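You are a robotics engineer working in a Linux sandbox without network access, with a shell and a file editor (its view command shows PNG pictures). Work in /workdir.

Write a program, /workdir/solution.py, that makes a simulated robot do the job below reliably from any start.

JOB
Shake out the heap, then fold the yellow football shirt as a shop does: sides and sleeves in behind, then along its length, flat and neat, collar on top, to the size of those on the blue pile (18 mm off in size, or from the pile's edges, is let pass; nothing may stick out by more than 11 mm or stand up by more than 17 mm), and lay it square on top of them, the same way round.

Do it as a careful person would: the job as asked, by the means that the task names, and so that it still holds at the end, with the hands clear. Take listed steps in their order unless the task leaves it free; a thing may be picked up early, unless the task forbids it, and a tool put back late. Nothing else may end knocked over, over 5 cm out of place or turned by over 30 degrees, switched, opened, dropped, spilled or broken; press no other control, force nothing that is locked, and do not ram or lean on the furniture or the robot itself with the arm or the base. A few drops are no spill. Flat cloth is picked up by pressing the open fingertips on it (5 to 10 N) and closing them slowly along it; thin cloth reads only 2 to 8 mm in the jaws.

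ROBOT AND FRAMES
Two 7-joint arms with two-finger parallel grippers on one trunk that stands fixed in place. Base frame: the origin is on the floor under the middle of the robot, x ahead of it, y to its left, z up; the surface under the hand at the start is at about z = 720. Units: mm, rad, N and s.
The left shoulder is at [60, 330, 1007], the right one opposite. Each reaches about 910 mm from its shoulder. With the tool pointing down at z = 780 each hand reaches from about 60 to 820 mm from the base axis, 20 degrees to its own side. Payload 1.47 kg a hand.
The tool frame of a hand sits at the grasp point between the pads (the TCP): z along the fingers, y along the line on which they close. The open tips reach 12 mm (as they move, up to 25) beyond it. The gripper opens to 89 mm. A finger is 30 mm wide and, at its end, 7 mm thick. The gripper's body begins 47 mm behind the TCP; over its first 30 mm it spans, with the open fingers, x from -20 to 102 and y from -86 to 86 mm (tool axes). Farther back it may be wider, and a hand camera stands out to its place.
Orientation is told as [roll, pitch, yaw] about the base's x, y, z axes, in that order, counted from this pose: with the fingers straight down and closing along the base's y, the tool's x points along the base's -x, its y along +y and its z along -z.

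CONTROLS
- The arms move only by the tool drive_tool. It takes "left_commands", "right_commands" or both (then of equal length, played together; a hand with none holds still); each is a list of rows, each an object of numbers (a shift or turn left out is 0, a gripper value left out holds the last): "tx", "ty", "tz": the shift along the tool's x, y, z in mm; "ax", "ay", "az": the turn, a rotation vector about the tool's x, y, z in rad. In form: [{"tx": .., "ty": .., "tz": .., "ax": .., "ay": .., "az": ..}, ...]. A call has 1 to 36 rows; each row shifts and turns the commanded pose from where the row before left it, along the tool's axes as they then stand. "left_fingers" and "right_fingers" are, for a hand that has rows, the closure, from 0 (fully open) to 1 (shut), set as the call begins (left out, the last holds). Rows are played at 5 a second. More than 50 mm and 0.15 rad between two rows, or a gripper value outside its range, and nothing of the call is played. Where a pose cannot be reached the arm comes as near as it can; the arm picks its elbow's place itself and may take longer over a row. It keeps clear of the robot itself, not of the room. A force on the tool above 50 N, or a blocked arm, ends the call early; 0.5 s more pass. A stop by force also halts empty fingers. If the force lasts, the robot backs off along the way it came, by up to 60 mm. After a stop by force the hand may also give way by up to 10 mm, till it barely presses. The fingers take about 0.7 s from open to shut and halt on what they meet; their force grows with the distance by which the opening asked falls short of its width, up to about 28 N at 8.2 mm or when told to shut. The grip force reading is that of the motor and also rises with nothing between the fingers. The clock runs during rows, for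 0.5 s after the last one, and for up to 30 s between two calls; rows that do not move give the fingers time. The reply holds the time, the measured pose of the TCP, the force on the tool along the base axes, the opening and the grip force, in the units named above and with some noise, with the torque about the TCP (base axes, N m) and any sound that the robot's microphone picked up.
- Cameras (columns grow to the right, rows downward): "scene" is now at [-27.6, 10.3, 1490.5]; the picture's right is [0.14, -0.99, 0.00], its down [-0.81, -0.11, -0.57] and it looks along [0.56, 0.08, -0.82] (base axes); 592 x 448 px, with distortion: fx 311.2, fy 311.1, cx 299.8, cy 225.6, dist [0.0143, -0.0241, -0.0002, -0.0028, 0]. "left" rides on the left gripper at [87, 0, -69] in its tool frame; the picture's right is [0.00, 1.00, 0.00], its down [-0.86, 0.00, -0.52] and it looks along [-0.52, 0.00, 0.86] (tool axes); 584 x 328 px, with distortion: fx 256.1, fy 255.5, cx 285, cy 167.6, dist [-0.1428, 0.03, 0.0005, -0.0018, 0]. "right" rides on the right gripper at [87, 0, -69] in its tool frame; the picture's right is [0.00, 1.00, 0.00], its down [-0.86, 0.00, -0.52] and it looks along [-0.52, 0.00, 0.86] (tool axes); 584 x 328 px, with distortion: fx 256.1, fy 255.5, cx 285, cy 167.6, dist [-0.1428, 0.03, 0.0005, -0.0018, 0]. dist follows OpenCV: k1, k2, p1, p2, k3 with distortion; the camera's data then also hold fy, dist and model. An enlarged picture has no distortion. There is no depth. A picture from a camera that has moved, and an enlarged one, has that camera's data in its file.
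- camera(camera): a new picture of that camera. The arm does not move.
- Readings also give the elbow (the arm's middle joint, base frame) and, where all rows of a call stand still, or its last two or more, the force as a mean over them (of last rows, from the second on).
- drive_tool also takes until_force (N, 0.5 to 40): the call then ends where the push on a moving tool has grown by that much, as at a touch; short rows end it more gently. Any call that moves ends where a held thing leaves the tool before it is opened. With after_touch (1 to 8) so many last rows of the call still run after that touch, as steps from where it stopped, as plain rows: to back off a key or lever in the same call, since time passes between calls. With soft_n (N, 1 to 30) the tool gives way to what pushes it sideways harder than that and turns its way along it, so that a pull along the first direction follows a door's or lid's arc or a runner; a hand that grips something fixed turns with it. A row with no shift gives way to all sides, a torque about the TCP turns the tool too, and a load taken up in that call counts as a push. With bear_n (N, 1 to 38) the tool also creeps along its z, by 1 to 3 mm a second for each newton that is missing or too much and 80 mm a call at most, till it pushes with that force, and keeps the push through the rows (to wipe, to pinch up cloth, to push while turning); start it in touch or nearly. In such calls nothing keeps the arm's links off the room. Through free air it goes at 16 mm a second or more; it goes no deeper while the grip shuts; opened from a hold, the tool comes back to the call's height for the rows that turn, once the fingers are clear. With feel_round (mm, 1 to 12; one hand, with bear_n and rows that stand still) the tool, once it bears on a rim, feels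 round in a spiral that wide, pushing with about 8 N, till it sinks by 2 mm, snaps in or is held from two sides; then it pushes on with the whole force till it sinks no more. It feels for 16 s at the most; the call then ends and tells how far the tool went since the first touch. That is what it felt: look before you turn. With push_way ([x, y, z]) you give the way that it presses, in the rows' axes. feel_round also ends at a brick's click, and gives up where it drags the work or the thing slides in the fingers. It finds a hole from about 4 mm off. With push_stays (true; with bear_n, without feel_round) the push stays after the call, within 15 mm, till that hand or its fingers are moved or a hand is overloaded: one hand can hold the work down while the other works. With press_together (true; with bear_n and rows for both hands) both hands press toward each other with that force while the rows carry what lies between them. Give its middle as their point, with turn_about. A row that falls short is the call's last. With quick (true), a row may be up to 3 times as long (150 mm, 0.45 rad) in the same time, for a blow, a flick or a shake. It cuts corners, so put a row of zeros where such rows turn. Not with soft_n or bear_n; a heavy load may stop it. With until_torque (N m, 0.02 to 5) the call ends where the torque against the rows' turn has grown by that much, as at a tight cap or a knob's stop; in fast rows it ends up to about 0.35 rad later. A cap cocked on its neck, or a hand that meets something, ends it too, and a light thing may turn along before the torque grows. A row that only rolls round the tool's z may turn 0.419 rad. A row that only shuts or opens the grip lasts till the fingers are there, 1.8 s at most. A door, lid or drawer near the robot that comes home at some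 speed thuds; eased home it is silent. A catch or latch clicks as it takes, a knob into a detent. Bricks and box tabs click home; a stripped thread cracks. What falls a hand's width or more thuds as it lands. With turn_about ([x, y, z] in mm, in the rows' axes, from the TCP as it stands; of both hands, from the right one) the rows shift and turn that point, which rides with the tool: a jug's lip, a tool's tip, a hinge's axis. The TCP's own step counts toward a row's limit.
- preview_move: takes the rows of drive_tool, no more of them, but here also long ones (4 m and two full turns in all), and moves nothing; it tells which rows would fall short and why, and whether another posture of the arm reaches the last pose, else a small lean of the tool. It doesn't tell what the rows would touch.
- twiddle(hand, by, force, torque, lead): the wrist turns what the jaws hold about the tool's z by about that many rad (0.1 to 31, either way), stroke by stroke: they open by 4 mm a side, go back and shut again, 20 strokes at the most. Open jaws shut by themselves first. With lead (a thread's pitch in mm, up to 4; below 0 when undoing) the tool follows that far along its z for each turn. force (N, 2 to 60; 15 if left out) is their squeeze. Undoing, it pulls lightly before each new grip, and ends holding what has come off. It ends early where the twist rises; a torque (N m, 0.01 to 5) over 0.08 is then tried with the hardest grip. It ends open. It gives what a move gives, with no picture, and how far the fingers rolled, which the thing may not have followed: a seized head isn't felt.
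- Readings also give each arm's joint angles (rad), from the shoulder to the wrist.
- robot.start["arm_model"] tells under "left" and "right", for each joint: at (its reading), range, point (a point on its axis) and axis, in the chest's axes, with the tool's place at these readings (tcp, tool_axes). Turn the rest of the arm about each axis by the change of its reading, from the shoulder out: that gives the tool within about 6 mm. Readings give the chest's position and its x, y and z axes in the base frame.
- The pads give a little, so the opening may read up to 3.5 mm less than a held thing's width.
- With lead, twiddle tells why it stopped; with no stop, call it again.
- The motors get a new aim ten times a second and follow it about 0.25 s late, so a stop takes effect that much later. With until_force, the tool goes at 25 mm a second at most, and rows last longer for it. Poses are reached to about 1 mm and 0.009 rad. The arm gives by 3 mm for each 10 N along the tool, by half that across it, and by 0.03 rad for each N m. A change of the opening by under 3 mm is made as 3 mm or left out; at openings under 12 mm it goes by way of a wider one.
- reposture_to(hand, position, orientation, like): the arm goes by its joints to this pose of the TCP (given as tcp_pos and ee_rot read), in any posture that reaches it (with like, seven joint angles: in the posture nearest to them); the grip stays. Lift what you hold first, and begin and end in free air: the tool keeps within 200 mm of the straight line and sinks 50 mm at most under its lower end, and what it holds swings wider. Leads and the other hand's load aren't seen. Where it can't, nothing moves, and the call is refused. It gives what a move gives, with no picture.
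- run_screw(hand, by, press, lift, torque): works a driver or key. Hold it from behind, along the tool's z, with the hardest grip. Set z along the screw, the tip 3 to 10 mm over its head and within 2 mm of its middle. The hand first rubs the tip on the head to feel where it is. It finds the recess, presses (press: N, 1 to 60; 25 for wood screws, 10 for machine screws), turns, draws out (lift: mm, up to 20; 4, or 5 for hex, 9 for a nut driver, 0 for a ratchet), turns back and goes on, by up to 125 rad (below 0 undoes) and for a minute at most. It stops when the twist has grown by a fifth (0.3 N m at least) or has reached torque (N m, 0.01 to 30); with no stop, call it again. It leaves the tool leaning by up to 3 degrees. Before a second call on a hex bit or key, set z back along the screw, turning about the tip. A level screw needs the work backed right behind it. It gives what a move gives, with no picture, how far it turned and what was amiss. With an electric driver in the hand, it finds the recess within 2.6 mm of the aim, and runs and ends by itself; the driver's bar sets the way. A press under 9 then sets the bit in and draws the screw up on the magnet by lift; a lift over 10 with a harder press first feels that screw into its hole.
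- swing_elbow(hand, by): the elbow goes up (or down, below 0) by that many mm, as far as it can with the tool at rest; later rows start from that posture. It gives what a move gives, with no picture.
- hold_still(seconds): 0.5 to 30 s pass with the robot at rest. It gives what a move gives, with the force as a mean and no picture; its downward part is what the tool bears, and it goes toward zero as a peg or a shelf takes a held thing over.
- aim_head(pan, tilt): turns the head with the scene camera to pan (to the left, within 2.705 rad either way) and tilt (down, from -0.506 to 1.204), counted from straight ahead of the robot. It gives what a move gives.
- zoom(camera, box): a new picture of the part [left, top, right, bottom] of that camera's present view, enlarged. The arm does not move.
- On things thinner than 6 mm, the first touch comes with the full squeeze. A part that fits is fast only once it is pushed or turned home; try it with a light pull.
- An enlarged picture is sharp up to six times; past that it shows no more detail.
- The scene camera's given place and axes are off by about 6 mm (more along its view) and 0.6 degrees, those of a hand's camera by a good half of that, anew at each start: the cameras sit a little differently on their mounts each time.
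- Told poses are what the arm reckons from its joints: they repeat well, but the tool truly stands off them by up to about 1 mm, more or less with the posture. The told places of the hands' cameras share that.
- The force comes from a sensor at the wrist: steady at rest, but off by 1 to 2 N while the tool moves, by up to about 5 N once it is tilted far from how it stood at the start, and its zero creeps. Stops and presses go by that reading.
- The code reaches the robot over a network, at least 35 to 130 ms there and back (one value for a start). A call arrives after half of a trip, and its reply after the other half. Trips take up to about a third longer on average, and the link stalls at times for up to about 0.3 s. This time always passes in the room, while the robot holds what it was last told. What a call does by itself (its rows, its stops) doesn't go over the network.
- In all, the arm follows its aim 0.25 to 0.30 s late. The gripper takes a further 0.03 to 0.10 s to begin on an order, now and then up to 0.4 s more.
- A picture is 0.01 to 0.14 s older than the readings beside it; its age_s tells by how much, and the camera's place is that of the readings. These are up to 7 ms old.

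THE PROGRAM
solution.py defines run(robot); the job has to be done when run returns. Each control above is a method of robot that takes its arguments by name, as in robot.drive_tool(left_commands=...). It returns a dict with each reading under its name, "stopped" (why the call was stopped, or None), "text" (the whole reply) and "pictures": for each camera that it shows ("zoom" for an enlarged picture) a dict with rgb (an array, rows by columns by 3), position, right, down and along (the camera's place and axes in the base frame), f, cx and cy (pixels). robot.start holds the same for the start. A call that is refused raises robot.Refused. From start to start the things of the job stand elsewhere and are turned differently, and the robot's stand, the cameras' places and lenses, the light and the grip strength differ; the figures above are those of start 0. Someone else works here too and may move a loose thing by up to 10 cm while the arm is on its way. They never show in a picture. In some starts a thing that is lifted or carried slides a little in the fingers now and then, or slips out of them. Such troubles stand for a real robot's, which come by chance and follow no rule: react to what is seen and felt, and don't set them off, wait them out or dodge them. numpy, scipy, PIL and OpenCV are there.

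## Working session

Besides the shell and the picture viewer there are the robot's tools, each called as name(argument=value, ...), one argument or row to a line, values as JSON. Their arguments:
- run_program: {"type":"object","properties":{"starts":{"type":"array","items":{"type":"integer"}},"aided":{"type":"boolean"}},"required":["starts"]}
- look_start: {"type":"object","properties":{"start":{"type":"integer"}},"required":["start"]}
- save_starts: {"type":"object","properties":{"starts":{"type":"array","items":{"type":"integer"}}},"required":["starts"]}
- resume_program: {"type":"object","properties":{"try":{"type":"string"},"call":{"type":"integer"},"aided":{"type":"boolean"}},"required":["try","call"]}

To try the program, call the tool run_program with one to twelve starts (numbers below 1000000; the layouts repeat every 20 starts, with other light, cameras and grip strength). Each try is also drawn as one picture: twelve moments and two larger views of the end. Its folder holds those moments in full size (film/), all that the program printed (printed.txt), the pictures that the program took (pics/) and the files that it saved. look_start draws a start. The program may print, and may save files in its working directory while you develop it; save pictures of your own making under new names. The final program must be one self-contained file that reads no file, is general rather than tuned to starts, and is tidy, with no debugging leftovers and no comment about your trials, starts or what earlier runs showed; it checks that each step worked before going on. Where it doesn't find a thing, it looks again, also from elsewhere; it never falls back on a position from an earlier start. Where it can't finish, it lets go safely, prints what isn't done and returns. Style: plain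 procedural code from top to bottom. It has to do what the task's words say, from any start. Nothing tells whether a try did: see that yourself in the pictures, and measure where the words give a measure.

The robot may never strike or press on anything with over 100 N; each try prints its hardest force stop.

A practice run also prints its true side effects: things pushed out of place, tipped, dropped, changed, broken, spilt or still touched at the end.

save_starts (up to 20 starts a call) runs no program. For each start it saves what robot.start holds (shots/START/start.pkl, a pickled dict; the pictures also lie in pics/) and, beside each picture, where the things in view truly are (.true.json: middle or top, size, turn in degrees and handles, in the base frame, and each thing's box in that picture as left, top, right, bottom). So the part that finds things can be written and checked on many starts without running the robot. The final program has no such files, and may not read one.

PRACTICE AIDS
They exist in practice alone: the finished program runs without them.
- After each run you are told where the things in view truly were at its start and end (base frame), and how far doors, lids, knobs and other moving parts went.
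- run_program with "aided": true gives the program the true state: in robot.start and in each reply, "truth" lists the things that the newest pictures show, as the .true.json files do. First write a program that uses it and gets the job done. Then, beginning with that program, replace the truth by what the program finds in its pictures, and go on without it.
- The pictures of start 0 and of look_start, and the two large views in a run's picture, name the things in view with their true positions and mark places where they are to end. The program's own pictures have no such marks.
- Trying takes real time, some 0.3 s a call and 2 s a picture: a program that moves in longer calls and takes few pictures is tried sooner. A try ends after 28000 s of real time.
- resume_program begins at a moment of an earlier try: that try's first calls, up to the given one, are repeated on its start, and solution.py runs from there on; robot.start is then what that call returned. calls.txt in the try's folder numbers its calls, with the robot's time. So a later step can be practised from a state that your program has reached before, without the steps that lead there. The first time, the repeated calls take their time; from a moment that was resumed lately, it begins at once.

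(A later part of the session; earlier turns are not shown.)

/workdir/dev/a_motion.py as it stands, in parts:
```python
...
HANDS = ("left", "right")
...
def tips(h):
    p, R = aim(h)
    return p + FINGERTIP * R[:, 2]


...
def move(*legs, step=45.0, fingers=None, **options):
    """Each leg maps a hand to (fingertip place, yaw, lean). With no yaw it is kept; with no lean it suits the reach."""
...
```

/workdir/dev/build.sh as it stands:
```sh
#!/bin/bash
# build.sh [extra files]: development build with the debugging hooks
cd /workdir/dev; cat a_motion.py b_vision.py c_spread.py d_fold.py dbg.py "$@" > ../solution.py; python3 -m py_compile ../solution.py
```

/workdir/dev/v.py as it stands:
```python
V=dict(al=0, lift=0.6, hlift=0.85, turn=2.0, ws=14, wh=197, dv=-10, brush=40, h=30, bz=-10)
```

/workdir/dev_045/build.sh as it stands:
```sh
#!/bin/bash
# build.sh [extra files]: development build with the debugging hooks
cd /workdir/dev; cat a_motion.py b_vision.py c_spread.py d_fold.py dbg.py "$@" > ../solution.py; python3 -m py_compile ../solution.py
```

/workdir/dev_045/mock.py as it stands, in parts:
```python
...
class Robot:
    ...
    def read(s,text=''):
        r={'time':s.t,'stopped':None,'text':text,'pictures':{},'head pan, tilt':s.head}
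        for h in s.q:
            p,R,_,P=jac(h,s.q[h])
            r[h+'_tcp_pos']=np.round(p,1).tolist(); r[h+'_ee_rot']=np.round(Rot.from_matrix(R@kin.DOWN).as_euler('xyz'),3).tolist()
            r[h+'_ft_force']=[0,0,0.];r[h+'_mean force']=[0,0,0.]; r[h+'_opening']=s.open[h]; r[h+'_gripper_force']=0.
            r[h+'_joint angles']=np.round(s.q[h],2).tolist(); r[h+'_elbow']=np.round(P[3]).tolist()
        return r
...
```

```bash
cd /workdir/dev; cat b_vision.py
```

```text
# ---------------------------------------------------------------- seeing

CELL = 2.0
GRID = np.array([900.0, 720.0]) - CELL * np.stack(np.mgrid[:400, :680], -1)
ON_TABLE = (GRID[..., 0] > 150) & (GRID[..., 0] < 772) & (GRID[..., 1] > -580) & (GRID[..., 1] < 645)


def project(pic, points):
    d = np.asarray(points, float) - pic["position"]
    z = np.maximum(d @ pic["along"], 1.0)
    x, y = np.clip(d @ pic["right"] / z, -2, 2), np.clip(d @ pic["down"] / z, -2, 2)
    if pic.get("dist") is not None:
        k1, k2, p1, p2, k3 = pic["dist"]
        r2 = x * x + y * y
        k = 1 + r2 * (k1 + r2 * (k2 + r2 * k3))
        x, y = x * k + 2 * p1 * x * y + p2 * (r2 + 2 * x * x), y * k + p1 * (r2 + 2 * y * y) + 2 * p2 * x * y
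    return np.stack([pic["f"] * x + pic["cx"], pic.get("fy", pic["f"]) * y + pic["cy"]], -1)


def sample(pic, points):
    """The picture's colours at an array of points in the room; black where it doesn't show them."""
    uv = project(pic, points).astype(np.float32)
    return cv2.remap(cv2.GaussianBlur(pic["rgb"].astype(np.float32), (0, 0), 0.7), uv[..., 0], uv[..., 1], cv2.INTER_LINEAR)


def top_view(pic, z):
    return sample(pic, np.dstack([GRID, np.full(GRID.shape[:2], z)]))


def colours(pic, view):
    """Masks of the yellow and the blue in a view, judged against the colour of the table."""
    table = top_view(pic, TABLE)[ON_TABLE]
    table = table[table[:, 0] > 0]
    grey = table[(table[:, 2] > 0.6 * table[:, 0]) & (table[:, 2] < 1.3 * table[:, 0])]
    r, g, b = np.moveaxis(view / (np.median(grey, 0) if len(grey) else 150), -1, 0)
    return (b < 0.31 * (r + g)) & (g > 0.6 * r) & (r > 0.12), (b > 0.65 * (r + g)) & (b > 0.15)


def disc(radius):
    return cv2.getStructuringElement(cv2.MORPH_ELLIPSE, (2 * int(radius / CELL) + 1,) * 2)


def morph(mask, operation, radius):
    return cv2.morphologyEx(mask.astype(np.uint8), operation, disc(radius)) > 0


def largest(mask):
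    labels, count = ndimage.label(mask)
    return labels == 1 + np.argmax(np.bincount(labels.ravel())[1:]) if count else mask


def hull(mask):
    out = np.zeros(mask.shape, np.uint8)
    if mask.any():
        cv2.fillConvexPoly(out, cv2.convexHull(cv2.findNonZero(mask.astype(np.uint8))), 1)
    return out > 0


def shirt_in(yellow, blue):
    """Masks of the shirt and of the blue number on its front."""
    cloth = largest(morph(yellow, cv2.MORPH_OPEN, 2))
    pile = morph(morph(blue, cv2.MORPH_OPEN, 18), cv2.MORPH_DILATE, 14)
    number = morph(blue & ~pile & hull(cloth), cv2.MORPH_OPEN, 2)
    whole = cloth | morph(cloth | number, cv2.MORPH_CLOSE, 4) & morph(number, cv2.MORPH_DILATE, 6)
    return ndimage.binary_fill_holes(whole), number


def look(close=False, z=TABLE + 4):
    """Looks down on the table with the left hand's camera; gives the masks of the shirt and its number."""
    park()
    stay(["left"], 2, {"left": 0})
    if close:
        pic = call("zoom", camera="left", box=[120, 10, 470, 260])["pictures"]["zoom"]
    else:
        pic = call("camera", camera="left")["pictures"]["left"]
    yellow, blue = colours(pic, top_view(pic, z))
    dbg_look(pic, z, shirt_in(yellow & ON_TABLE, blue)[0])  #DBG
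    return shirt_in(yellow & ON_TABLE, blue)


def area(mask):
    return mask.sum() * CELL ** 2


def extreme(P, way):
    reach = P @ unit(way)
    return P[reach > reach.max() - 2.5].mean(0)


def inward(P, corner):
    return unit(P[np.linalg.norm(P - corner, axis=1) < 45].mean(0) - corner)


def bluntness(mask):
    """On the outline, the share of the neighbourhood that is cloth; it is small at a sharp corner."""
    filled = cv2.filter2D(mask.astype(np.float32), -1, disc(40) / np.float32(disc(40).sum()))
    return np.where(mask & ~ndimage.binary_erosion(mask), filled, np.inf)


def far_corner(mask, origin):
    """A point of the outline that is both far from the origin and sharp."""
    return GRID.reshape(-1, 2)[np.argmax(np.linalg.norm(GRID - origin, axis=2) - 250 * bluntness(mask))]


def sharp_corners(mask):
    blunt = bluntness(mask)
    return list(GRID[(blunt == ndimage.minimum_filter(blunt, 41)) & (blunt < 0.38)])


def spot(pose, u, v):
    """A pose is (origin, direction of the collar); u runs across the shirt and v along it."""
    return pose[0] + u * across(pose[1]) + v * pose[1]


def local(pose, P):
    return (P - pose[0]) @ across(pose[1]), (P - pose[0]) @ pose[1]


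def sides(pose, P, spans):
    """The least and the greatest offset of the cloth at each distance from the hem."""
    u, v = local(pose, P)
    rows = [u[np.abs(v - s) < 3] for s in spans]
    return np.array([(r.min() - 0.5, r.max() + 0.5) if len(r) else (0, 0) for r in rows])


def body_pose(P, a, length=200):
    """Middle of the hem and direction of the collar, from the straight sides of the body."""
    spans = np.arange(40, length + 1, 10)
    for _ in range(4):
        pose = (across(a) * np.median(P @ across(a)) + a * np.percentile(P @ a, 1), a)
        edges = sides(pose, P, spans)
        odd = np.ptp(edges, axis=1) - np.median(np.ptp(edges, axis=1))
        slope, shift = np.polyfit(spans, edges.mean(1), 1, w=1 / (1 + (odd / 6) ** 2))
        pose = (spot(pose, shift, 0), unit(a + slope * across(a)))
        a = pose[1]
    u, v = local(pose, P)
    hem = np.median([v[np.abs(u - s) < 3].min(initial=99) for s in range(-80, 81, 10)]) - 0.5
    return spot(pose, 0, hem), a


def neck(pose, P):
    """Offset of the collar's middle, and the distance of its top from the hem."""
    Q = np.column_stack(local(pose, P))
    halves = [Q[np.abs(Q[:, 0] - side * 60) < 45] for side in (1, -1)]
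    return np.mean([extreme(half, [0, 1]) if len(half) else (0, 0) for half in halves], 0) + [0, 1.5]


def top_edge(pose, P, offset):
    u, v = local(pose, P)
    return v[np.abs(u - offset) < 3].max(initial=0)


def misfit(mask, pose):
    """The greatest half width of a patch that lies in the mask or in the flat shirt's outline, but not in both."""
    flat = np.zeros(mask.shape, np.uint8)
    corners = (GRID[0, 0] - [spot(pose, u, v) for u, v in OUTLINE]) / CELL
    cv2.fillPoly(flat, [np.round(corners[:, ::-1]).astype(np.int32)], 1)
    return CELL * ndimage.distance_transform_edt(mask != (flat > 0)).max()


def folded_corners(mask, ends):
    """Fits the shirt's outline, folded over the line between the two ends, to the mask.

    Gives the places of the corners that are at these ends, and of those that lie free."""
    line, cell = (ends["right"], unit(ends["left"] - ends["right"])), 7
    span = np.linalg.norm(ends["left"] - ends["right"])

    def cells(u, v):
        return np.round(np.stack([v, u], -1) / cell).astype(np.int32) + 20

    u, v = local(line, GRID[mask])
    seen = np.zeros((110, 130), bool)
    seen[tuple(np.clip(cells(-u, v), 0, [129, 109]).T[::-1])] = True
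    rim = np.vstack([np.linspace(a, b, int(np.linalg.norm(b - a) / 40) + 1, endpoint=False)
                     for a, b in zip(OUTLINE, np.roll(OUTLINE, -1, 0))])
    fits = []
    for a, b in ((a, b) for a in rim[rim[:, 0] >= 0] for b in rim if abs(np.linalg.norm(b - a) - span) < 45):
        u, v = local((a, unit(b - a)), OUTLINE)
        shape = np.zeros(seen.shape, np.uint8)
        for side in (1, -1):
            cv2.fillPoly(shape, [cells(side * u, v)], 1)
        shape[:20] = 0
        shift = np.clip(np.round(np.argwhere(seen).mean(0) - np.argwhere(shape).mean(0)), -4, 4).astype(int)
        moved = np.roll(shape > 0, shift, (0, 1))
        fits.append(((moved & seen).sum() / (moved | seen).sum(), a, b, shift * cell, shape))
    held, free = {}, {}
    log('fit', max([fit[0] for fit in fits] + [0]), span)  #DBG
    if not fits or max(fit[0] for fit in fits) < 0.78:
        return held, free
    a, b, shift, shape = max(fits, key=lambda fit: fit[0])[1:]
    for name, corner, way in (("sleeve", SLEEVE, (1, 0.25)), ("hem", HEM, (1, -1))):
        for side in (1, -1):
            p = np.multiply(corner, [side, 1])
            (u, u2), (v, v2) = local((a, unit(b - a)), np.array([p, p + 30 * unit(way) * [side, 1]]))
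            place, ahead = (spot(line, -abs(i) - shift[0], j + shift[1]) for i, j in ((u, v), (u2, v2)))
            near = GRID[mask][np.linalg.norm(GRID[mask] - place, axis=1) < 70]
            if min(np.linalg.norm(p - a), np.linalg.norm(p - b)) < 70:
                held[name, side] = ends["right" if np.linalg.norm(p - a) < 70 else "left"]
            elif len(near) and not shape[tuple(cells(abs(u2), v2)[::-1])]:
                free[name, side] = extreme(near, ahead - place)
    return held, free


def fit_box(P, a):
    """Middle, direction and size of the rectangle round the points, with the direction near a."""
    turn = np.radians(cv2.minAreaRect(P.astype(np.float32))[2])
    a = heading(bearing(a) + (turn - bearing(a) + np.pi / 4) % (np.pi / 2) - np.pi / 4)
    u, v = local((np.zeros(2), a), P)
    middle = spot((np.zeros(2), a), (u.min() + u.max()) / 2, (v.min() + v.max()) / 2)
    return (middle, a), np.ptp(u) + 1, np.ptp(v) + 1


def look_down(place):
    """A picture from straight above a place, by the right hand's camera."""
    move({"right": ([place[0] - 25, max(place[1], -410), 1080], -np.pi, [0, -0.42, 0])}, step=120, fingers={"right": 0})
    stay(["right"], 2)
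    return call("camera", camera="right")["pictures"]["right"]


def find_pile():
    """Middle and direction of the blue pile, as seen from straight above it, or None."""
    for place in ([520, -290], [620, -400], [400, -200]):
        for _ in range(3):
            pic = look_down(place)
            mask = largest(morph(colours(pic, top_view(pic, PILE_TOP - 4))[1] & ON_TABLE, cv2.MORPH_OPEN, 6))
            if area(mask) < 8000:
                break
            pile, *size = fit_box(GRID[mask], heading(0))
            log('pile', pile, size)  #DBG
            if np.abs(np.subtract(size, PILE_SIZE)).max() < 30 and np.linalg.norm(pile[0] - place) < 60:
                return pile
            place = pile[0]
    return None
```

```bash
cd /workdir/dev; cat c_spread.py
```

```text
# ---------------------------------------------------------------- shaking out

HANG = np.array([485.0, 160.0])


def shake(hands):
    up, down = shifted(hands, [0, 0, 0]), shifted(hands, [0, 0, -95])
    return move(down, down, up, up, down, down, up, step=100) and holds(hands)


def draw_out(P, corner, depth):
    """Lifts the shirt by one corner, shakes it and lays it out to the left."""
    way = inward(P, corner)
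    dbg_mark([corner])  #DBG
    if not pinch({"left": (corner + depth * way, jaw_yaw(way, 2.7))}):
        return False
    done = move(shifted(["left"], [0, 0, 140]), {"left": ([450, 110, 1230], np.pi)}, {"left": ([450, 90, 1390],)}, step=110)
    done = done and holds(["left"]) and shake(["left"])
    done = move({"left": ([450, 90, 1310],)}, {"left": ([450, 560, 765],)}, step=65) and done and holds(["left"])
    release(["left"], 0.45)
    return done


def by_side(a, b):
    return dict(zip(HANDS, sorted((a, b), key=lambda p: -p[1])))


def within_reach(ends):
    apart = ends["left"] - ends["right"]
    return (np.linalg.norm(apart) > 260 and apart[1] > 60
            and all(np.linalg.norm(p - SHOULDER[h][:2]) < 760 for h, p in ends.items()))


def corner_grips(P, ends, depth):
    """Places and yaws at which the jaws close across the corner that each hand is to take."""
    grips = {}
    for h, corner in ends.items():
        way = inward(P, corner)
        turn = (bearing(way) + SIDE[h] * np.pi / 2 + np.pi) % (2 * np.pi) - np.pi
        most = bearing(corner - SHOULDER[h][:2]) + (5.6 if h == "left" else -0.6)
        grips[h] = (corner + depth * way, min(CAMERAS_LEFT[h] + np.clip(turn, -2, 2), most))
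    return grips


def hang_up():
    """Lifts the pinched shirt, spreads it till it is taut and shakes it; gives the hands' distance, or 0."""
    width = min(np.linalg.norm(tips("left") - tips("right")) - 20, 470)
    if not (move(shifted(HANDS, [0, 0, 100]), pair(HANG, 1170, width, 0), step=80) and holds(HANDS)):
        return 0
    slack = pull()
    while pull() - slack < 4 and width < 564:
        width = min(width + (8 if pull() - slack > 2.5 else 20), 564)
        if not (move(pair(HANG, 1170, width, 0)) and holds(HANDS)):
            return 0
    log('taut', width, pull() - slack)  #DBG
    width -= 14
    return width if move(pair(HANG, 1170, width, 0)) and shake(HANDS) else 0


def lay_away(width):
    """Lays the hanging shirt down, drawing it away from the robot."""
    path = ((300, 1110), (300, 1060), (620, 790), (680, 740))
    return move(*(pair([x, 240], z, width - 6, 0) for x, z in path), step=60) and holds(HANDS)


def crosswise(y, height, width):
    return pair([HANG[0], y], TABLE + height, width, -np.pi / 2)


def lay_crosswise(width):
    """Turns the shirt that hangs by its sleeves and lays it down to the left; the way back opens out the collar."""
    turn = [pair(HANG - [0, 245 * k], 1170 - 55 * k, width, -np.pi / 2 * k) for k in (0.25, 0.5, 0.75, 1)]
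    path = ((200, 170), (235, 150), (219, 115), (207, 70), (205, 12))
    return (move(*turn, step=40) and stay(HANDS, 4) and holds(HANDS)
            and move(*(crosswise(y, height, width) for y, height in path), step=35) and holds(HANDS))


def pull_shoulders(P, pose, depth):
    """Draws the shoulders away from the hem, which pulls out the ridge between the sleeves."""
    angle = bearing(pose[1]) - np.pi
    spots = {h: (spot(pose, SIDE[h] * 87, top_edge(pose, P, SIDE[h] * 87) - depth), CAMERAS_LEFT[h] + angle) for h in HANDS}
    dbg_mark([s[0] for s in spots.values()])  #DBG
    if pinch(spots, 0.7, tilt=np.clip((345 - neck(pose, P)[1]) / 300, 0, 0.08) * pose[1]):
        hem = np.clip(pose[0][1], -45, -15)
        move(*(crosswise(hem + v, height, 178) for v, height in ((395, 45), (430, 25), (446, 8))), step=18)
        release(HANDS, 0.7)


def next_corners(mask):
    """In a shirt that was laid away from the robot: both sleeve tips if they are sure, and single corners, best first."""
    P = GRID[mask]
    far_edge = P[P[:, 0] > min(620, P[:, 0].max() - 60)]
    ends = {h: extreme(far_edge, [0.4, SIDE[h]]) for h in HANDS}
    held, free = folded_corners(mask, ends)
    log('held', list(held), 'free', list(free))  #DBG
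    held_tips, free_tips = ([p for (name, _), p in found.items() if name == "sleeve"] for found in (held, free))
    sure = len(held) == len(held_tips + free_tips) == 2 and len(held_tips) and ends["left"][1] - ends["right"][1] > 500
    middle = (ends["left"] + ends["right"]) / 2
    others = [p for p in sharp_corners(mask) if min(np.linalg.norm(p - end) for end in ends.values()) > 80]
    corners = (sorted(free_tips, key=lambda p: p[0]) + sorted(held_tips, key=lambda p: -abs(p[1] - P[:, 1].mean()))[:1]
               + sorted(others, key=lambda p: abs(p[1] - middle[1])) + [ends["right"]])
    return by_side(*held_tips, *free_tips) if sure else None, corners


def fetch():
    """Looks for the shirt on the right of the table and brings it back to the middle; tells whether it was seen."""
    for view in ([500, -280], [600, -400]):
        pic = look_down(view)
        yellow, blue = colours(pic, top_view(pic, PILE_TOP))
        mask = shirt_in(yellow & ON_TABLE, blue)[0]
        if area(mask) > 5000:
            break
    else:
        return False
    place = GRID[np.unravel_index(np.argmax(ndimage.distance_transform_edt(mask)), mask.shape)]
    move({"right": ([*place, 860], -np.pi)}, step=110, fingers={"right": 0.4})
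    move({"right": ([*place, TABLE],)}, until_force=3)
    if pinch({"right": (place, -np.pi)}, 0.4, tips("right")[2]):
        move({"right": ([*place, 1250],)}, {"right": ([450, 100, 1250],)}, {"right": ([450, 130, 800],)}, step=70)
        release(["right"], 0.4)
    return True


def shake_out():
    """Turns the heap into a flat shirt, front down and collar to the left; tells whether that came off.

    Hanging by its lowest point twice brings far corners to the ends. Hanging by these shows the sleeve tips,
    and hanging by the sleeve tips lets the shirt be laid out."""
    state, rounds, misses, pulls = "heap", 0, 0, 0
    state = S.pop('state', state)  #DBG
    for _ in range(60):
        mask, number = look(state == "crosswise")
        if area(mask) < 5000 or GRID[mask][:, 1].mean() < -110:
            if not fetch():
                return False
            state = "heap"
            continue
        P, depth, ends = GRID[mask], (13, 20, 9)[misses % 3], None
        log('state', state, 'area', area(mask), 'number', area(number))  #DBG
        corner = far_corner(mask, P[len(P) * misses // 7 % len(P)] if misses > 1 else P.mean(0))
        if state in ("lifted", "drawn") and misses < 2:
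            corner = far_corner(mask, extreme(P, [0, 1]))
            ends = by_side(far_corner(mask, corner), corner) if state == "drawn" else None
        elif state == "away" and misses < 3:
            ends, corners = next_corners(mask)
            corner = corners[(0, 0, 1, 0, 2)[rounds % 5] % len(corners)]
        elif state == "crosswise" and misses < 3:
            pose = body_pose(P, heading(np.pi / 2))
            body, top = np.ptp(sides(pose, P, range(40, 141, 20)), axis=1), neck(pose, P)[1]
            sleeves = [np.sum(side * local(pose, P)[0] > 178) * CELL ** 2 for side in (1, -1)]
            log('crosswise', 0, pose, body, neck(pose, P), 'misfit', misfit(mask, pose), sleeves)  #DBG
            face_down = area(number) < 300
            if face_down and pose[1][1] > 0.96 and np.abs(body - 2 * HEM[0]).max() < 35:
                if misfit(mask, pose) < 16 and min(sleeves) > 4500:
                    return True
                if pulls < 3 and min(top_edge(pose, P, u) for u in (150, -150)) + 22 < top < 345 - pose[0][1]:
                    pull_shoulders(P, pose, (11, 15, 8)[pulls])
                    pulls += 1
                    continue
            far = 1 if face_down else -1
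            ends = {"left": extreme(P, [far, 0.2]), "right": extreme(P, [-far, -1.5])}
            corner = ends["left"]
        if ends is None or not within_reach(ends):
            if draw_out(P, corner, depth):
                state, rounds, misses = "lifted" if state == "heap" else "drawn", rounds + (state == "away"), 0
            else:
                state, misses = "heap", misses + 1
            continue
        dbg_mark(ends.values())  #DBG
        if not pinch(corner_grips(P, ends, depth)):
            misses += 1
            continue
        width, misses, pulls = hang_up(), 0, 0
        by_sleeves = state == "away" and width > 505
        if width and (lay_crosswise(width) if by_sleeves else lay_away(width)):
            state, rounds = "crosswise" if by_sleeves else "away", rounds + (state == "away" and not by_sleeves)
            release(HANDS)
        else:
            state = "heap"
            put_down()
    return False
```

```bash
cd /workdir/dev; cat d_fold.py; cat dbg.py; cat lim.py; cat e47.py; cat v.py
```

```text
# ---------------------------------------------------------------- folding

def arc(start, end, height, lift):
    """Points on the way of a corner that is folded over, ending at that height above the table."""
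    for angle in np.linspace(0, np.pi, 9)[1:]:
        rise = max(lift * np.linalg.norm(end - start) / 2, 30) * np.sin(angle) + height * angle / np.pi
        yield start + (end - start) * (1 - np.cos(angle)) / 2, TABLE + max(rise, 14)


def fold_side(side):
    """Folds the far (1) or the near (-1) side in, with its sleeve.

    The near sleeve is too close to the shoulder for an upright hand; it is taken at a slant, by its upper edge."""
    slant = 0.0 if side > 0 else 1.0
    into, along = np.array([[-side * np.cos(slant), -np.sin(slant)], [-side * np.sin(slant), np.cos(slant)]])
    for extra in (0, 6, -3):
        P = GRID[look(True, TABLE + 5)[0]]
        pose = body_pose(P, heading(np.pi / 2))
        if side > 0:
            at_hem, at_sleeve = 100, 0.8 * neck(pose, P)[0] + 113
        else:
            far = sides(pose, P, [30, 60, 340, 380])[:, 1]
            at_hem, at_sleeve = far[:2].mean() - 197, (far[2:].mean() - 213 + neck(pose, P)[0] - 105) / 2
        tip = local(pose, extreme(P, side * across(pose[1]) + 0.2 * pose[1]))
        grip = tip + (10 + extra) * into + 8 * slant * along
        edge = sides(pose, P, [15, 20, 25])[:, (side + 1) // 2].mean()
        log('fold', side, 'tip', tip, 'edge', edge, 'line', at_hem, at_sleeve, 'neck', neck(pose, P))  #DBG
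        yaws = {h: CAMERAS_INWARD[h] + bearing(pose[1]) - np.pi / 2 for h in HANDS}
        if pinch({"left": (spot(pose, *grip), yaws["left"] - slant),
                  "right": (spot(pose, edge - side * (9 + extra), 18), yaws["right"])}, 0.7):
            u, v = grip + 10 * into
            sleeve = arc(tips("left")[:2], spot(pose, 2 * at_sleeve - u, v + 2), 20 - 4 * side, 0.8)
            hem = arc(tips("right")[:2], spot(pose, 2 * at_hem - edge + side * (26 + extra), 21), 14, 0.8)
            turns = yaws["left"] + slant * np.linspace(-1, 1, 9)[1:]
            legs = ({"left": ([*p, y], yaw), "right": ([*q, z],)} for (p, y), (q, z), yaw in zip(sleeve, hem, turns))
            done = move(*legs, step=25) and holds(HANDS)
            release(HANDS, 0.7)
            return done
    return False


def fold_half():
    """Folds the hem up to the collar."""
    for extra in (0, 6, -3):
        P = GRID[look(True, TABLE + 8)[0]]
        pose = body_pose(P, heading(np.pi / 2), 410)
        log('strip', sides(pose, P, np.arange(20, 460, 40)).T, neck(pose, P))  #DBG
        hem = sides(pose, P, [15, 20, 25]).mean(0)
        width, angle = max(np.ptp(hem) - 44, 140), bearing(pose[1]) - np.pi
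        start = spot(pose, hem.mean(), 13 + extra)
        if pinch(on_table(pair(start, TABLE, width, angle)), 0.6, tilt=-0.1 * pose[1]):
            end = spot(pose, sides(pose, P, [380, 400]).mean(), neck(pose, P)[1] - 30 - extra)
            done = move(*(pair(p, z, width + 6, angle) for p, z in arc(start, end, 26, 0.85)), step=30) and holds(HANDS)
            release(HANDS, 0.6)
            return done
    return False


def on_table(goals):
    return {h: (goal[0][:2], goal[1]) for h, goal in goals.items()}


def lay_on_pile(pile, fussy):
    """Lifts the packet by its fold and lays it on the pile, drawing it toward the robot so that the collar comes up."""
    width = 140
    for extra in (0, 6, -3):
        pose, *size = fit_box(GRID[look(True, TABLE + 14)[0]], heading(np.pi / 2))
        log('packet', pose, size)  #DBG
        if np.abs(np.subtract(size, PILE_SIZE)).max() > (20 if fussy else 60):
            return False
        start, end = bearing(pose[1]) - np.pi, bearing(pile[1])
        fold = spot(pose, 0, 22 + extra - size[1] / 2)
        if pinch(on_table(pair(fold, TABLE, width, start)), 0.42, tilt=-0.1 * pose[1]):
            break
    else:
        return False

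    def over_pile(*points):
        return [pair(spot(pile, 0, v), PILE_TOP + height, width, end) for v, height in points]

    rise = [pair(fold + v * pose[1], z, width, start) for v, z in ((10, 780), (40, 860), (90, 940), (120, 1030))]
    here, there = fold + 120 * pose[1], spot(pile, 0, 138)
    carry = [pair(here + (there - here) * k ** 2, 1030, width, start + (end - start) * k) for k in np.linspace(0, 1, 7)[1:]]
    lower = over_pile((138, 213), (94, 196), (44, 168), (1, 131), (-33, 86), (-54, 44), (-61, 19))
    for legs in (rise, carry, lower):
        if not (move(*legs, step=28) and holds(HANDS)):
            put_down()
            return False
        if legs is carry: dbg_closeup('hang', [*there, 850], 450, -0.3)  #DBG
    # As the jaws open, the far fingers draw the pinched lip out flat.
    move(*over_pile((-73, 19)), step=5, fingers={h: 0.7 for h in HANDS})
    move(*over_pile((-95, 25), (-101, 85)), step=15)
    for v in (-92, 15):
        move(*over_pile((v, 85), (v, 80), (v, 27)), step=28, fingers={h: 1 for h in HANDS})
        stay(HANDS, 2, bear_n=8)
        move(*over_pile((v, 85)))
    return True


def faults_on_pile(pile):
    """What is amiss with the shirt on the pile, as seen from above."""
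    park()
    pic = look_down(pile[0])
    yellow, blue = colours(pic, top_view(pic, PILE_TOP + 14))
    mask = largest(morph(yellow & ON_TABLE, cv2.MORPH_OPEN, 2))
    if area(mask) < 0.5 * np.prod(PILE_SIZE):
        return ["the shirt doesn't lie on the pile"]
    u, v = local(pile, GRID[mask])
    beyond = np.array([u.max(), -u.min(), v.max(), -v.min()]) - np.repeat(PILE_SIZE, 2) / 2
    bulge = np.abs(sides(pile, GRID[mask], range(-90, 70, 10)))
    strays = np.abs(local(pile, GRID[morph(blue & ON_TABLE, cv2.MORPH_OPEN, 4)])).T - np.divide(PILE_SIZE, 2)
    log('on pile', beyond, 'bulge', bulge.max(0) - np.median(bulge, 0), 'strays', strays.max(initial=-99))  #DBG
    checks = {"its edges aren't those of the pile": np.abs(beyond).max() > 17 or strays.max(initial=0) > 25,
              "it isn't of the pile's size": np.abs(beyond[::2] + beyond[1::2]).max() > 18,
              "a part of it sticks out": (bulge.max(0) - np.median(bulge, 0)).max() > 12,
              "its collar isn't on top": area(blue & morph(hull(mask), cv2.MORPH_ERODE, 35)) > 200}
    return [fault for fault, found in checks.items() if found]


def run(robot):
    S.update(robot=robot, last=robot.start, aim={})
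    dbg_begin()  #DBG
    for attempt in range(4):
        try:
            faults = ["the shirt isn't shaken out, folded or laid on the pile"]
            if not shake_out():
                break
            faults = ["the shirt isn't folded or laid on the pile"]
            if not (fold_side(1) and fold_side(-1) and fold_half()):
                continue
            park()
            pile = find_pile()
            if pile is None:
                faults = ["the blue pile wasn't found, so the folded shirt lies on the table"]
                break
            faults = ["the shirt isn't laid on the pile"]
            if lay_on_pile(pile, attempt < 3):
                faults = faults_on_pile(pile)
                log('faults', faults); dbg_end(pile)  #DBG
                if S.get('once'): break  #DBG
                if not faults:
                    break
        except robot.Refused as why:
            print("A move was refused:", why)
            put_down()
    park()
    print("Not done: " + "; ".join(faults) if faults else "The shirt lies folded on the pile.")
import time, json, pickle
from PIL import Image
T0 = time.time()
LOG = open('log.txt', 'w')
def log(*a):
    import re
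    with np.printoptions(precision=2, suppress=True, linewidth=200):
        s = ' '.join(str(x) for x in a).replace('np.float64', '').replace('array', '')
    print(re.sub(r'(\.\d\d\d)\d+', r'\1', s), file=LOG, flush=True)
def dbg_call(name, args, r):
    S['n'] = S.get('n', 0) + 1
    if 'left_tcp_pos' not in r:
        log('  #%d' % S['n'], name, args)
    else:
        a = {k: (len(v) if 'commands' in k else v) for k, v in args.items()}
        log('  #%d t=%.1f r=%.0f' % (S['n'], r['time'], time.time() - T0), name, a, 'STOP ' + r['stopped'][:150] if r['stopped'] else '')
        for h in HANDS:
            if h + '_commands' in args or args.get('hand') == h:
                log('       ', h[0], r[h + '_tcp_pos'], r[h + '_ee_rot'], 'F', r[h + '_ft_force'], 'o', r[h + '_opening'], 'q', r[h + '_joint angles'], 'e', r[h + '_elbow'])
        extra = [l for l in r['text'].split('\n') if not l.startswith(('time', 'left_', 'right_', 'chest', 'head', 'stops so', 'left joints', 'right joints', 'taken', 'stopped'))]
        if extra: log('        TEXT', S['n'], extra)
        if 'out of reach' in r['text'] or 'blocked' in (r['stopped'] or ''): S['bad'] = S.get('bad', 0) + 1
        if S.get('bad', 0) > 8: raise RuntimeError('too many')
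        if r['time'] - S.setdefault('t0', r['time']) > S.get('limit', 1e9): raise RuntimeError('time')
    if name in ('camera', 'zoom'):
        S.pop('truth', None)
        for t in r.get('truth', []) or []:
            if 'yellow' in t['name']:
                S['truth'] = t
                log('        truth', t['own_corners'], 'neck', t['neck'], 'open', t['lies_open'], 'top', t['top_z'])
            elif 'blue' in t['name'] and t['centre'][2] > 745: S['blue'] = t
def dbg_begin():
    if 'left_tcp_pos' not in S['last']: call('hold_still', seconds=0.5)
X1, X0, Y1, Y0 = 820, 150, 660, -240
def dbg_px(p): return (int(round(Y1 - p[1])), int(round(X1 - p[0])))
def dbg_look(pic, z, mask):
    S['k'] = S.get('k', 0) + 1
    X, Y = np.meshgrid(np.arange(X1, X0, -1.0), np.arange(Y1, Y0, -1.0), indexing='ij')
    uv = project(pic, np.dstack([X, Y, np.full_like(X, z)])).astype(np.float32)
    im = cv2.remap(pic['rgb'], uv[..., 0], uv[..., 1], cv2.INTER_CUBIC)
    im = np.clip(im * (190.0 / max(20, np.median(im[100:600].max(2)))), 0, 255).astype(np.uint8)
    Image.fromarray(top_view(pic, z).astype(np.uint8)).save('v%02d.png' % S['k'])
    np.savez_compressed('k%02d.npz' % S['k'], mask=mask)
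    for x in range(200, X1, 100):
        cv2.putText(im, str(x), (2, X1 - x + 4), 0, 0.4, (255, 0, 0), 1)
        for y in range(-200, Y1, 100):
            cv2.drawMarker(im, dbg_px((x, y)), (255, 0, 0), cv2.MARKER_CROSS, 5, 1); cv2.putText(im, str(y), (Y1 - y - 10, X1 - X0 - 3), 0, 0.4, (255, 0, 0), 1)
    for p in GRID[mask & ~ndimage.binary_erosion(mask)][::3]: cv2.circle(im, dbg_px(p), 0, (0, 160, 0), -1)
    if 'truth' in S:
        for nm, p in zip('hhssn', S['truth']['own_corners'] + [S['truth']['neck']]):
            cv2.circle(im, dbg_px(p), 3, (0, 255, 255), -1); cv2.putText(im, nm, dbg_px(p), 0, 0.9, (0, 255, 255), 2)
    S['im'] = im
    Image.fromarray(im).save('m%02d.png' % S['k'])
    log('look', S['k'], 'call', S['n'], 't', S['last']['time'])
def dbg_mark(pts):
    if 'im' not in S: return
    for p in pts: cv2.drawMarker(S['im'], dbg_px(p), (255, 0, 255), cv2.MARKER_TILTED_CROSS, 16, 2)
    Image.fromarray(S['im']).save('m%02d.png' % S['k'])
def dbg_closeup(tag, target, size, pan=None, cam='scene'):
    if pan is not None: call('aim_head', pan=pan, tilt=0.9)
    pic = call('camera', camera=cam)['pictures'][cam]
    u, v = project(pic, np.array(target, float)); d = (np.array(target) - pic['position']) @ pic['along']
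    H, W = pic['rgb'].shape[:2]
    w = min(size * pic['f'] / d / 2, W / 2); hh = w * H / W
    u = np.clip(u, w, W - w); v = np.clip(v, hh, H - hh)
    z = call('zoom', camera=cam, box=[int(u - w), int(v - hh), int(u + w), int(v + hh)])['pictures']['zoom']
    Image.fromarray(z['rgb']).save('c_%s.png' % tag)
    return z
def dbg_end(pile):
    c = pile[0]; pics = []
    pics.append(dbg_closeup('top', [*c, 780], 560, None, 'right'))
    for d in ((0, 70), (50, -50)):
        look_down(c + d)
        pics.append(dbg_closeup('top2', [*c, 780], 560, None, 'right'))
    pickle.dump((pile, S.get('blue'), S.get('truth'), pics), open('end%s.pkl' % S.get('tag', ''), 'wb'))
S['limit']=640; S['once']=True
def run(robot):
    S.update(robot=robot, last=robot.start, aim={})
    dbg_begin()
    side = -1; extra = 0
    slant = V.get('slant', 1.0)
    into, along = np.array([[-side * np.cos(slant), -np.sin(slant)], [-side * np.sin(slant), np.cos(slant)]])
    P = GRID[look(True, TABLE + 5)[0]]
    pose = body_pose(P, heading(np.pi / 2))
    far = sides(pose, P, [30, 60, 340, 380])[:, 1]
    at_hem, at_sleeve = far[:2].mean() - V.get('wh', 197), (far[2:].mean() - 213 + neck(pose, P)[0] - 105) / 2 - V.get('ws', 0)
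    tip = local(pose, extreme(P, side * across(pose[1]) + 0.2 * pose[1]))
    grip = tip + (10 + extra) * into + V.get('al', 8) * along
    edge = sides(pose, P, [15, 20, 25])[:, (side + 1) // 2].mean()
    log('fold', V, side, 'tip', tip, 'edge', edge, 'line', at_hem, at_sleeve, 'neck', neck(pose, P))
    yaws = {h: CAMERAS_INWARD[h] + bearing(pose[1]) - np.pi / 2 for h in HANDS}
    if pinch({"left": (spot(pose, *grip), yaws["left"] - slant),
              "right": (spot(pose, edge - side * (9 + extra), 18), yaws["right"])}, 0.7):
        u, v = grip + 10 * into
        sleeve = arc(tips("left")[:2], spot(pose, 2 * at_sleeve - u, v + V.get('dv', 2)), V.get('h', 24), V.get('lift', 0.8))
        hem = arc(tips("right")[:2], spot(pose, 2 * at_hem - edge + side * (26 + extra), 21), 14, V.get('hlift', 0.8))
        turns = yaws["left"] - slant + V.get('turn', 2 * slant) * np.linspace(0, 1, 9)[1:]
        legs = [{"left": ([*p, y], yaw), "right": ([*q, z],)} for (p, y), (q, z), yaw in zip(sleeve, hem, turns)]
        if V.get('pics'):
            call('aim_head', pan=0.5, tilt=1.0)
            for k, leg in enumerate(legs):
                move(leg, step=25)
                if k in (1, 3, 4, 5, 6, 7): dbg_closeup('arc%d' % k, [420, 190, 760], 620)
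        else:
            move(*legs, step=25)
        if V.get('brush'):
            ahead = {h: aim(h)[1][:, 1] * np.sign(aim(h)[1][0, 1]) for h in HANDS}
            move({h: (tips(h) + 14 * ahead[h],) for h in HANDS}, step=5, fingers={h: 0.7 for h in HANDS})
            move({h: (tips(h) + V['brush'] * ahead[h] + [0, 0, V.get('bz', 0)],) for h in HANDS}, step=12)
        release(HANDS, 0.7)
    P = GRID[look(True, TABLE + 8)[0]]
    pose = body_pose(P, heading(np.pi / 2), 410)
    log('strip', np.ptp(sides(pose, P, np.arange(20, 460, 40)), axis=1), neck(pose, P), 'top', S.get('truth', {}).get('top_z'))
V=dict(al=0, lift=0.6, hlift=0.85, turn=2.0, ws=14, wh=197, dv=-10, brush=40, h=30, bz=-10)
```

```bash
cd /workdir/dev; python3 - <<'E'
s=open('e47.py').read()
s=s.replace("""            move({h: (tips(h) + 14 * ahead[h],) for h in HANDS}, step=5, fingers={h: 0.7 for h in HANDS})
            move({h: (tips(h) + V['brush'] * ahead[h] + [0, 0, V.get('bz', 0)],) for h in HANDS}, step=12)
""","""            move({"left": (tips("left") + 14 * ahead["left"],), "right": (tips("right") + V.get('rb', 0) * ahead["right"],)}, step=5, fingers={h: 0.7 for h in HANDS})
            move({"left": (tips("left") + V['brush'] * ahead["left"] + [0, 0, V.get('bz', 0)],)}, step=12)
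""")
open('e47.py','w').write(s)
E
echo "V=dict(al=0, lift=0.6, hlift=0.85, turn=2.0, ws=16, wh=195, dv=-10, brush=36, h=30, bz=-9)" > v.py; ./build.sh e47.py v.py; cat strips.py; ls /workdir; ls /workdir/runs 2>/dev/null | tail -20
```

```text
import sys,glob
from PIL import Image, ImageDraw
fs=[sorted(glob.glob(d+'/m*.png'))[-1] for a in sys.argv[1:] for d in sorted(glob.glob('/workdir/runs/'+a+'*'))]
W=Image.new('RGB',(2*945,((len(fs)+1)//2)*455))
for i,f in enumerate(fs):
    im=Image.open(f).crop((660-470,820-620,660+70,820-360)).resize((945,455),Image.LANCZOS)
    ImageDraw.Draw(im).text((3,3),f,fill=(255,0,0)); W.paste(im,((i%2)*945,(i//2)*455))
W.save('/tmp/s.png')
__pycache__
dev
dev_045
pics
runs
shots
solution.py
start0
046_start21
046_start23
046_start24
046_start28
046_start31
046_start32
046_start34
046_start36
046_start42
046_start45
046_start55
046_start57
047_start42
048_start42
049_start42
050_start42
051_start42
052_start42
053_start42
054_start42
```

resume_program(
  try="046_start42",
  call=151,
  aided=true,
)

```text
start 42: the program ran to its end; ended at 312 s after 19 calls; force stops 0; side effects: none; picture: runs/055_start42/film.png
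truly, at the start (base frame, mm): yellow football shirt middle [451.0, 50.0, 755.0], its own corners (two of the hem, then the upper outer ends) [[532.0, 45.0, 722.0], [456.0, 27.0, 721.0], [434.0, 148.0, 721.0], [512.0, -23.0, 723.0]], the middle of its top edge [360.0, 103.0, 721.0], 17% lying open; folded blue shirt middle [458.0, -218.0, 751.0], turned -99.0 degrees; folded blue shirt middle [455.0, -232.0, 730.0], turned -101.0 degrees; leaflet middle [869.0, 410.0, 853.0], turned -90.0 degrees
truly, at the end (base frame, mm): yellow football shirt middle [490.0, 214.0, 727.0], its own corners (two of the hem, then the upper outer ends) [[529.0, -35.0, 731.0], [465.0, -33.0, 730.0], [538.0, 332.0, 747.0], [449.0, 336.0, 736.0]], the middle of its top edge [475.0, 424.0, 722.0], 53% lying open; folded blue shirt middle [458.0, -218.0, 751.0], turned -99.0 degrees; folded blue shirt middle [455.0, -232.0, 730.0], turned -101.0 degrees
```

```bash
cd /workdir/dev; grep -h "strip\|^fold" ../runs/05[2-5]_start42/log.txt; python3 strips.py 052 053 054 055
```

```text
fold {'al': -2, 'lift': 0.6, 'hlift': 0.85, 'turn': 2.5, 'ws': 12, 'wh': 208, 'dv': -10} -1 tip ((-234.747), (363.415)) edge -141.647 line -66.232 -82.899 neck [ 30.89 477.  ]
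strip [199.05 201.05 205.05 205.05 205.05 205.05 203.05 203.05 205.05 209.05 207.05] [-12.54 480.  ] top 758.0
fold {'al': 0, 'lift': 0.6, 'hlift': 0.85, 'turn': 2.0, 'ws': 14, 'wh': 197, 'dv': -10, 'brush': 30} -1 tip ((-234.747), (363.415)) edge -141.647 line -55.232 -84.899 neck [ 30.89 477.  ]
strip [203.1  205.1  207.1  207.1  209.1  209.1  211.07 209.1  211.1  215.1  211.1 ] [ -9.19 479.61] top 759.0
fold {'al': 0, 'lift': 0.6, 'hlift': 0.85, 'turn': 2.0, 'ws': 14, 'wh': 197, 'dv': -10, 'brush': 40, 'h': 30, 'bz': -10} -1 tip ((-234.747), (363.415)) edge -141.647 line -55.232 -84.899 neck [ 30.89 477.  ]
strip [180.35 180.84 184.57 188.3  188.78 191.   194.73 192.99 198.95 204.9  202.92] [ -0.79 480.99] top 751.0
fold {'al': 0, 'lift': 0.6, 'hlift': 0.85, 'turn': 2.0, 'ws': 16, 'wh': 195, 'dv': -10, 'brush': 36, 'h': 30, 'bz': -9} -1 tip ((-234.410), (363.799)) edge -141.869 line -53.411 -86.473 neck [ 31.4  476.95]
strip [197.07 201.07 201.07 201.07 199.04 201.07 203.04 203.07 205.06 211.06 209.06] [-13.24 479.41] top 754.0
```

View /tmp/s.png

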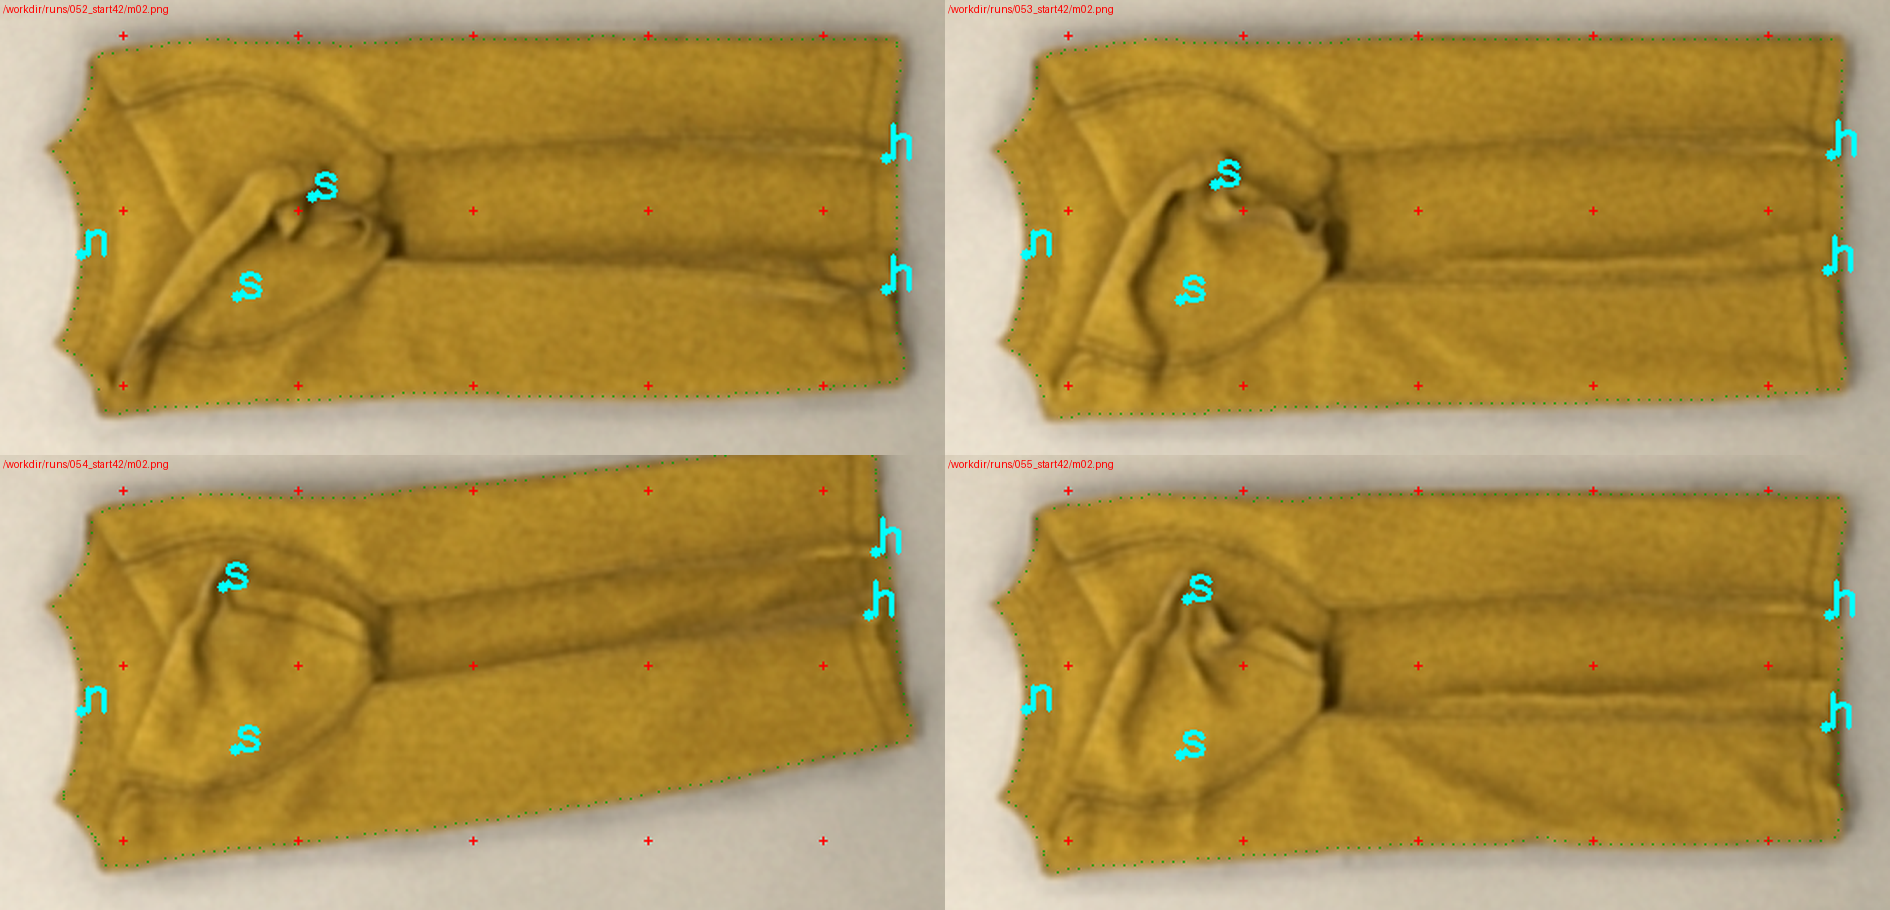

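```bash
cd /workdir/dev; cat judge.py; cat ov.sh; python3 judge.py 046
```

```text
"""Height map and footprint of the packet on the pile, from the pictures in end.pkl."""
import sys, glob, pickle
exec(open('/workdir/dev/a_motion.py').read()); exec(open('/workdir/dev/b_vision.py').read())
from PIL import Image
def judge(f):
    d = f.replace('/end', '').replace('.pkl', '')
    pile, blue, truth, pics = pickle.load(open(f, 'rb'))
    if blue is not None:
        yaw = np.radians(blue['yaw']); a = heading((yaw + np.pi / 2 + np.pi / 2) % np.pi - np.pi / 2)
        tp = (np.array(blue['centre'][:2]), a)
    else: tp = pile
    V, U = np.meshgrid(np.arange(170, -170, -1.0), np.arange(-160, 160, 1.0), indexing='ij')
    XY = pile[0] + U[..., None] * across(pile[1]) + V[..., None] * pile[1]
    zs = np.arange(745, 836, 1.5); score = []; views = []
    def yellow(v): return (v[..., 2] < 0.26 * (v[..., 0] + v[..., 1])) & (v[..., 0] > 12)
    for z in zs:
        ims = [sample(p, np.dstack([XY, np.full(U.shape, z)])) for p in pics]
        hp = []
        for im in ims:
            g = np.log(im[..., :2].sum(-1) + 8); g = g - cv2.GaussianBlur(g, (0, 0), 3.0)
            hp.append(g / np.sqrt(cv2.GaussianBlur(g * g, (0, 0), 4) + 1e-6))
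        score.append(cv2.GaussianBlur(sum(hp[i] * hp[j] for i in range(len(hp)) for j in range(i)), (0, 0), 5))
        views.append(ims)
    k = np.argmax(score, 0); H = ndimage.median_filter(zs[k], 7)
    # footprint: what is yellow in every view at some height between the pile's top and the packet's
    foot = np.zeros(U.shape, bool)
    for z, ims in zip(zs, views):
        if 765 <= z <= 782: foot |= np.all([yellow(im) | (im.sum(-1) == 0) for im in ims], 0) & yellow(ims[0])
    foot = largest(ndimage.binary_opening(foot, iterations=2))
    inner = ndimage.binary_erosion(foot, iterations=9)
    if inner.sum() < 5000: print(d, 'no packet'); return np.zeros((340, 640, 3), np.uint8)
    core = ndimage.binary_erosion(foot, iterations=14)
    idx = ndimage.distance_transform_edt(~core, return_distances=False, return_indices=True)
    He = np.maximum(cv2.GaussianBlur(H[tuple(idx)], (0, 0), 6) - 10, 763)
    ims = [sample(p, np.dstack([XY, He])) for p in pics]
    foot = largest(ndimage.binary_opening(np.all([yellow(im) | (im.sum(-1) == 0) for im in ims], 0) & yellow(ims[0]), iterations=2))
    inner = ndimage.binary_erosion(foot, iterations=7)
    u, v = U[foot], V[foot]
    med = np.median(H[inner]); top = np.percentile(H[inner], 99.7)
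    L = np.array([(U[i][foot[i]].min(), U[i][foot[i]].max()) for i in range(len(U)) if foot[i].any() and abs(V[i, 0]) < 90])
    E = np.array([(V[:, j][foot[:, j]].min(), V[:, j][foot[:, j]].max()) for j in range(U.shape[1]) if foot[:, j].any() and abs(U[0, j]) < 85])
    (c, a), w, l = fit_box(np.column_stack([v, -u]), heading(0))
    off = local(tp, pile[0]); 
    text = ['%s  %.0f x %.0f  turn %.1f' % (d.split('/')[-1], np.ptp(u) + 1, np.ptp(v) + 1, np.degrees(bearing(a))),
            'L %+.0f R %+.0f near %+.0f far %+.0f' % (-u.min() - 107.5, u.max() - 107.5, -v.min() - 122, v.max() - 122),
            'out L %.0f R %.0f n %.0f  z med %.0f top %.0f%s' % (np.median(L[:, 0]) - u.min(), u.max() - np.median(L[:, 1]), np.median(E[:, 0]) - v.min(), med, top, ' true %.0f' % truth['top_z'] if truth else ''),
            'pile est off u %.0f v %.0f %.1f' % (*off, np.degrees(bearing(pile[1]) - bearing(tp[1])))]
    print(' | '.join(text))
    im = ims[0]; im = np.clip(im * 200 / np.percentile(im[..., 0], 90), 0, 255).astype(np.uint8).copy()
    hm = cv2.applyColorMap(np.clip((H - 765) * 5, 0, 255).astype(np.uint8), cv2.COLORMAP_JET)[..., ::-1].copy(); hm[~foot] = 0
    for q in (im, hm): cv2.rectangle(q, (160 - 107, 170 - 122), (160 + 107, 170 + 122), (255, 255, 255) if q is hm else (0, 0, 255), 1)
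    out = np.hstack([im, hm])
    cv2.putText(out, text[0], (3, 14), 0, 0.5, (255, 0, 0), 1); cv2.putText(out, text[1], (325, 14), 0, 0.5, (255, 255, 255), 1); cv2.putText(out, text[2], (325, 334), 0, 0.42, (255, 255, 255), 1)
    return out
outs = [judge(f) for a in sys.argv[1:] for f in sorted(glob.glob('/workdir/runs/' + a + '*/end*.pkl'))]
while len(outs) % 3 and len(outs) > 3: outs.append(outs[0] * 0)
Image.fromarray(np.vstack([np.hstack(outs[i:i + 3]) for i in range(0, len(outs), 3)])).save('/tmp/s.png')
#!/bin/bash
for d in /workdir/runs/$1*; do echo "== $(basename $d)"; grep -E '^(look|state|taut|crosswise|MISSED|PUT|fold|packet|faults|on pile|REFUSED|shut)|TEXT|STOP' $d/log.txt | python3 -c "
import sys,re
out=''
for l in sys.stdin:
    w=l.split(); n=re.findall(r'-?\d+\.?\d*',l)
    if w[0]=='look': out+=' |%s@%d '%(w[1],float(w[5]))
    elif w[0]=='state': out+=w[1][:4]+('^' if w[1]=='crosswise' and float(w[5])>=300 else '')
    elif w[0]=='taut': out+=' T%d'%float(w[1])
    elif w[0]=='crosswise':
        g=re.search(r'\[ *(-?[\d.]+) +([\d.]+) *\] misfit ([\d.]+)',l).groups(); out+='(hem%d top%d mis%d)'%(float(n[2]),float(g[1]),float(g[2]))
    elif w[0]=='MISSED': out+=' MISS'+','.join(n)
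    elif w[0]=='shut': pass
    elif w[0]=='fold': out+='fold'+w[1]
    elif w[0]=='packet': out+='packet %dx%d'%(float(n[-2]),float(n[-1]))
    elif w[0]=='TEXT': out+=' TEXT#'+w[1]
    elif 'STOP' in l: out+=' STOP'+w[0]
    else: out+=' '+l.strip()[:90]
print(out)
"; done
046_start23  203 x 252  turn 0.0 | L -2 R -10 near +0 far +7 | out L 3 R 1 n 4  z med 782 top 793 true 796 | pile est off u -5 v 1 -1.7
046_start24  218 x 252  turn 0.0 | L +6 R -4 near -7 far +14 | out L 3 R 1 n 5  z med 788 top 796 true 794 | pile est off u -1 v 2 0.0
046_start34  223 x 248  turn 0.0 | L +10 R -2 near +3 far +0 | out L 6 R 2 n 3  z med 782 top 794 true 798 | pile est off u 3 v -6 0.6
046_start55  220 x 240  turn 0.0 | L -6 R +10 near -3 far -2 | out L 1 R 12 n 2  z med 787 top 799 true 797 | pile est off u 5 v 1 1.0
```

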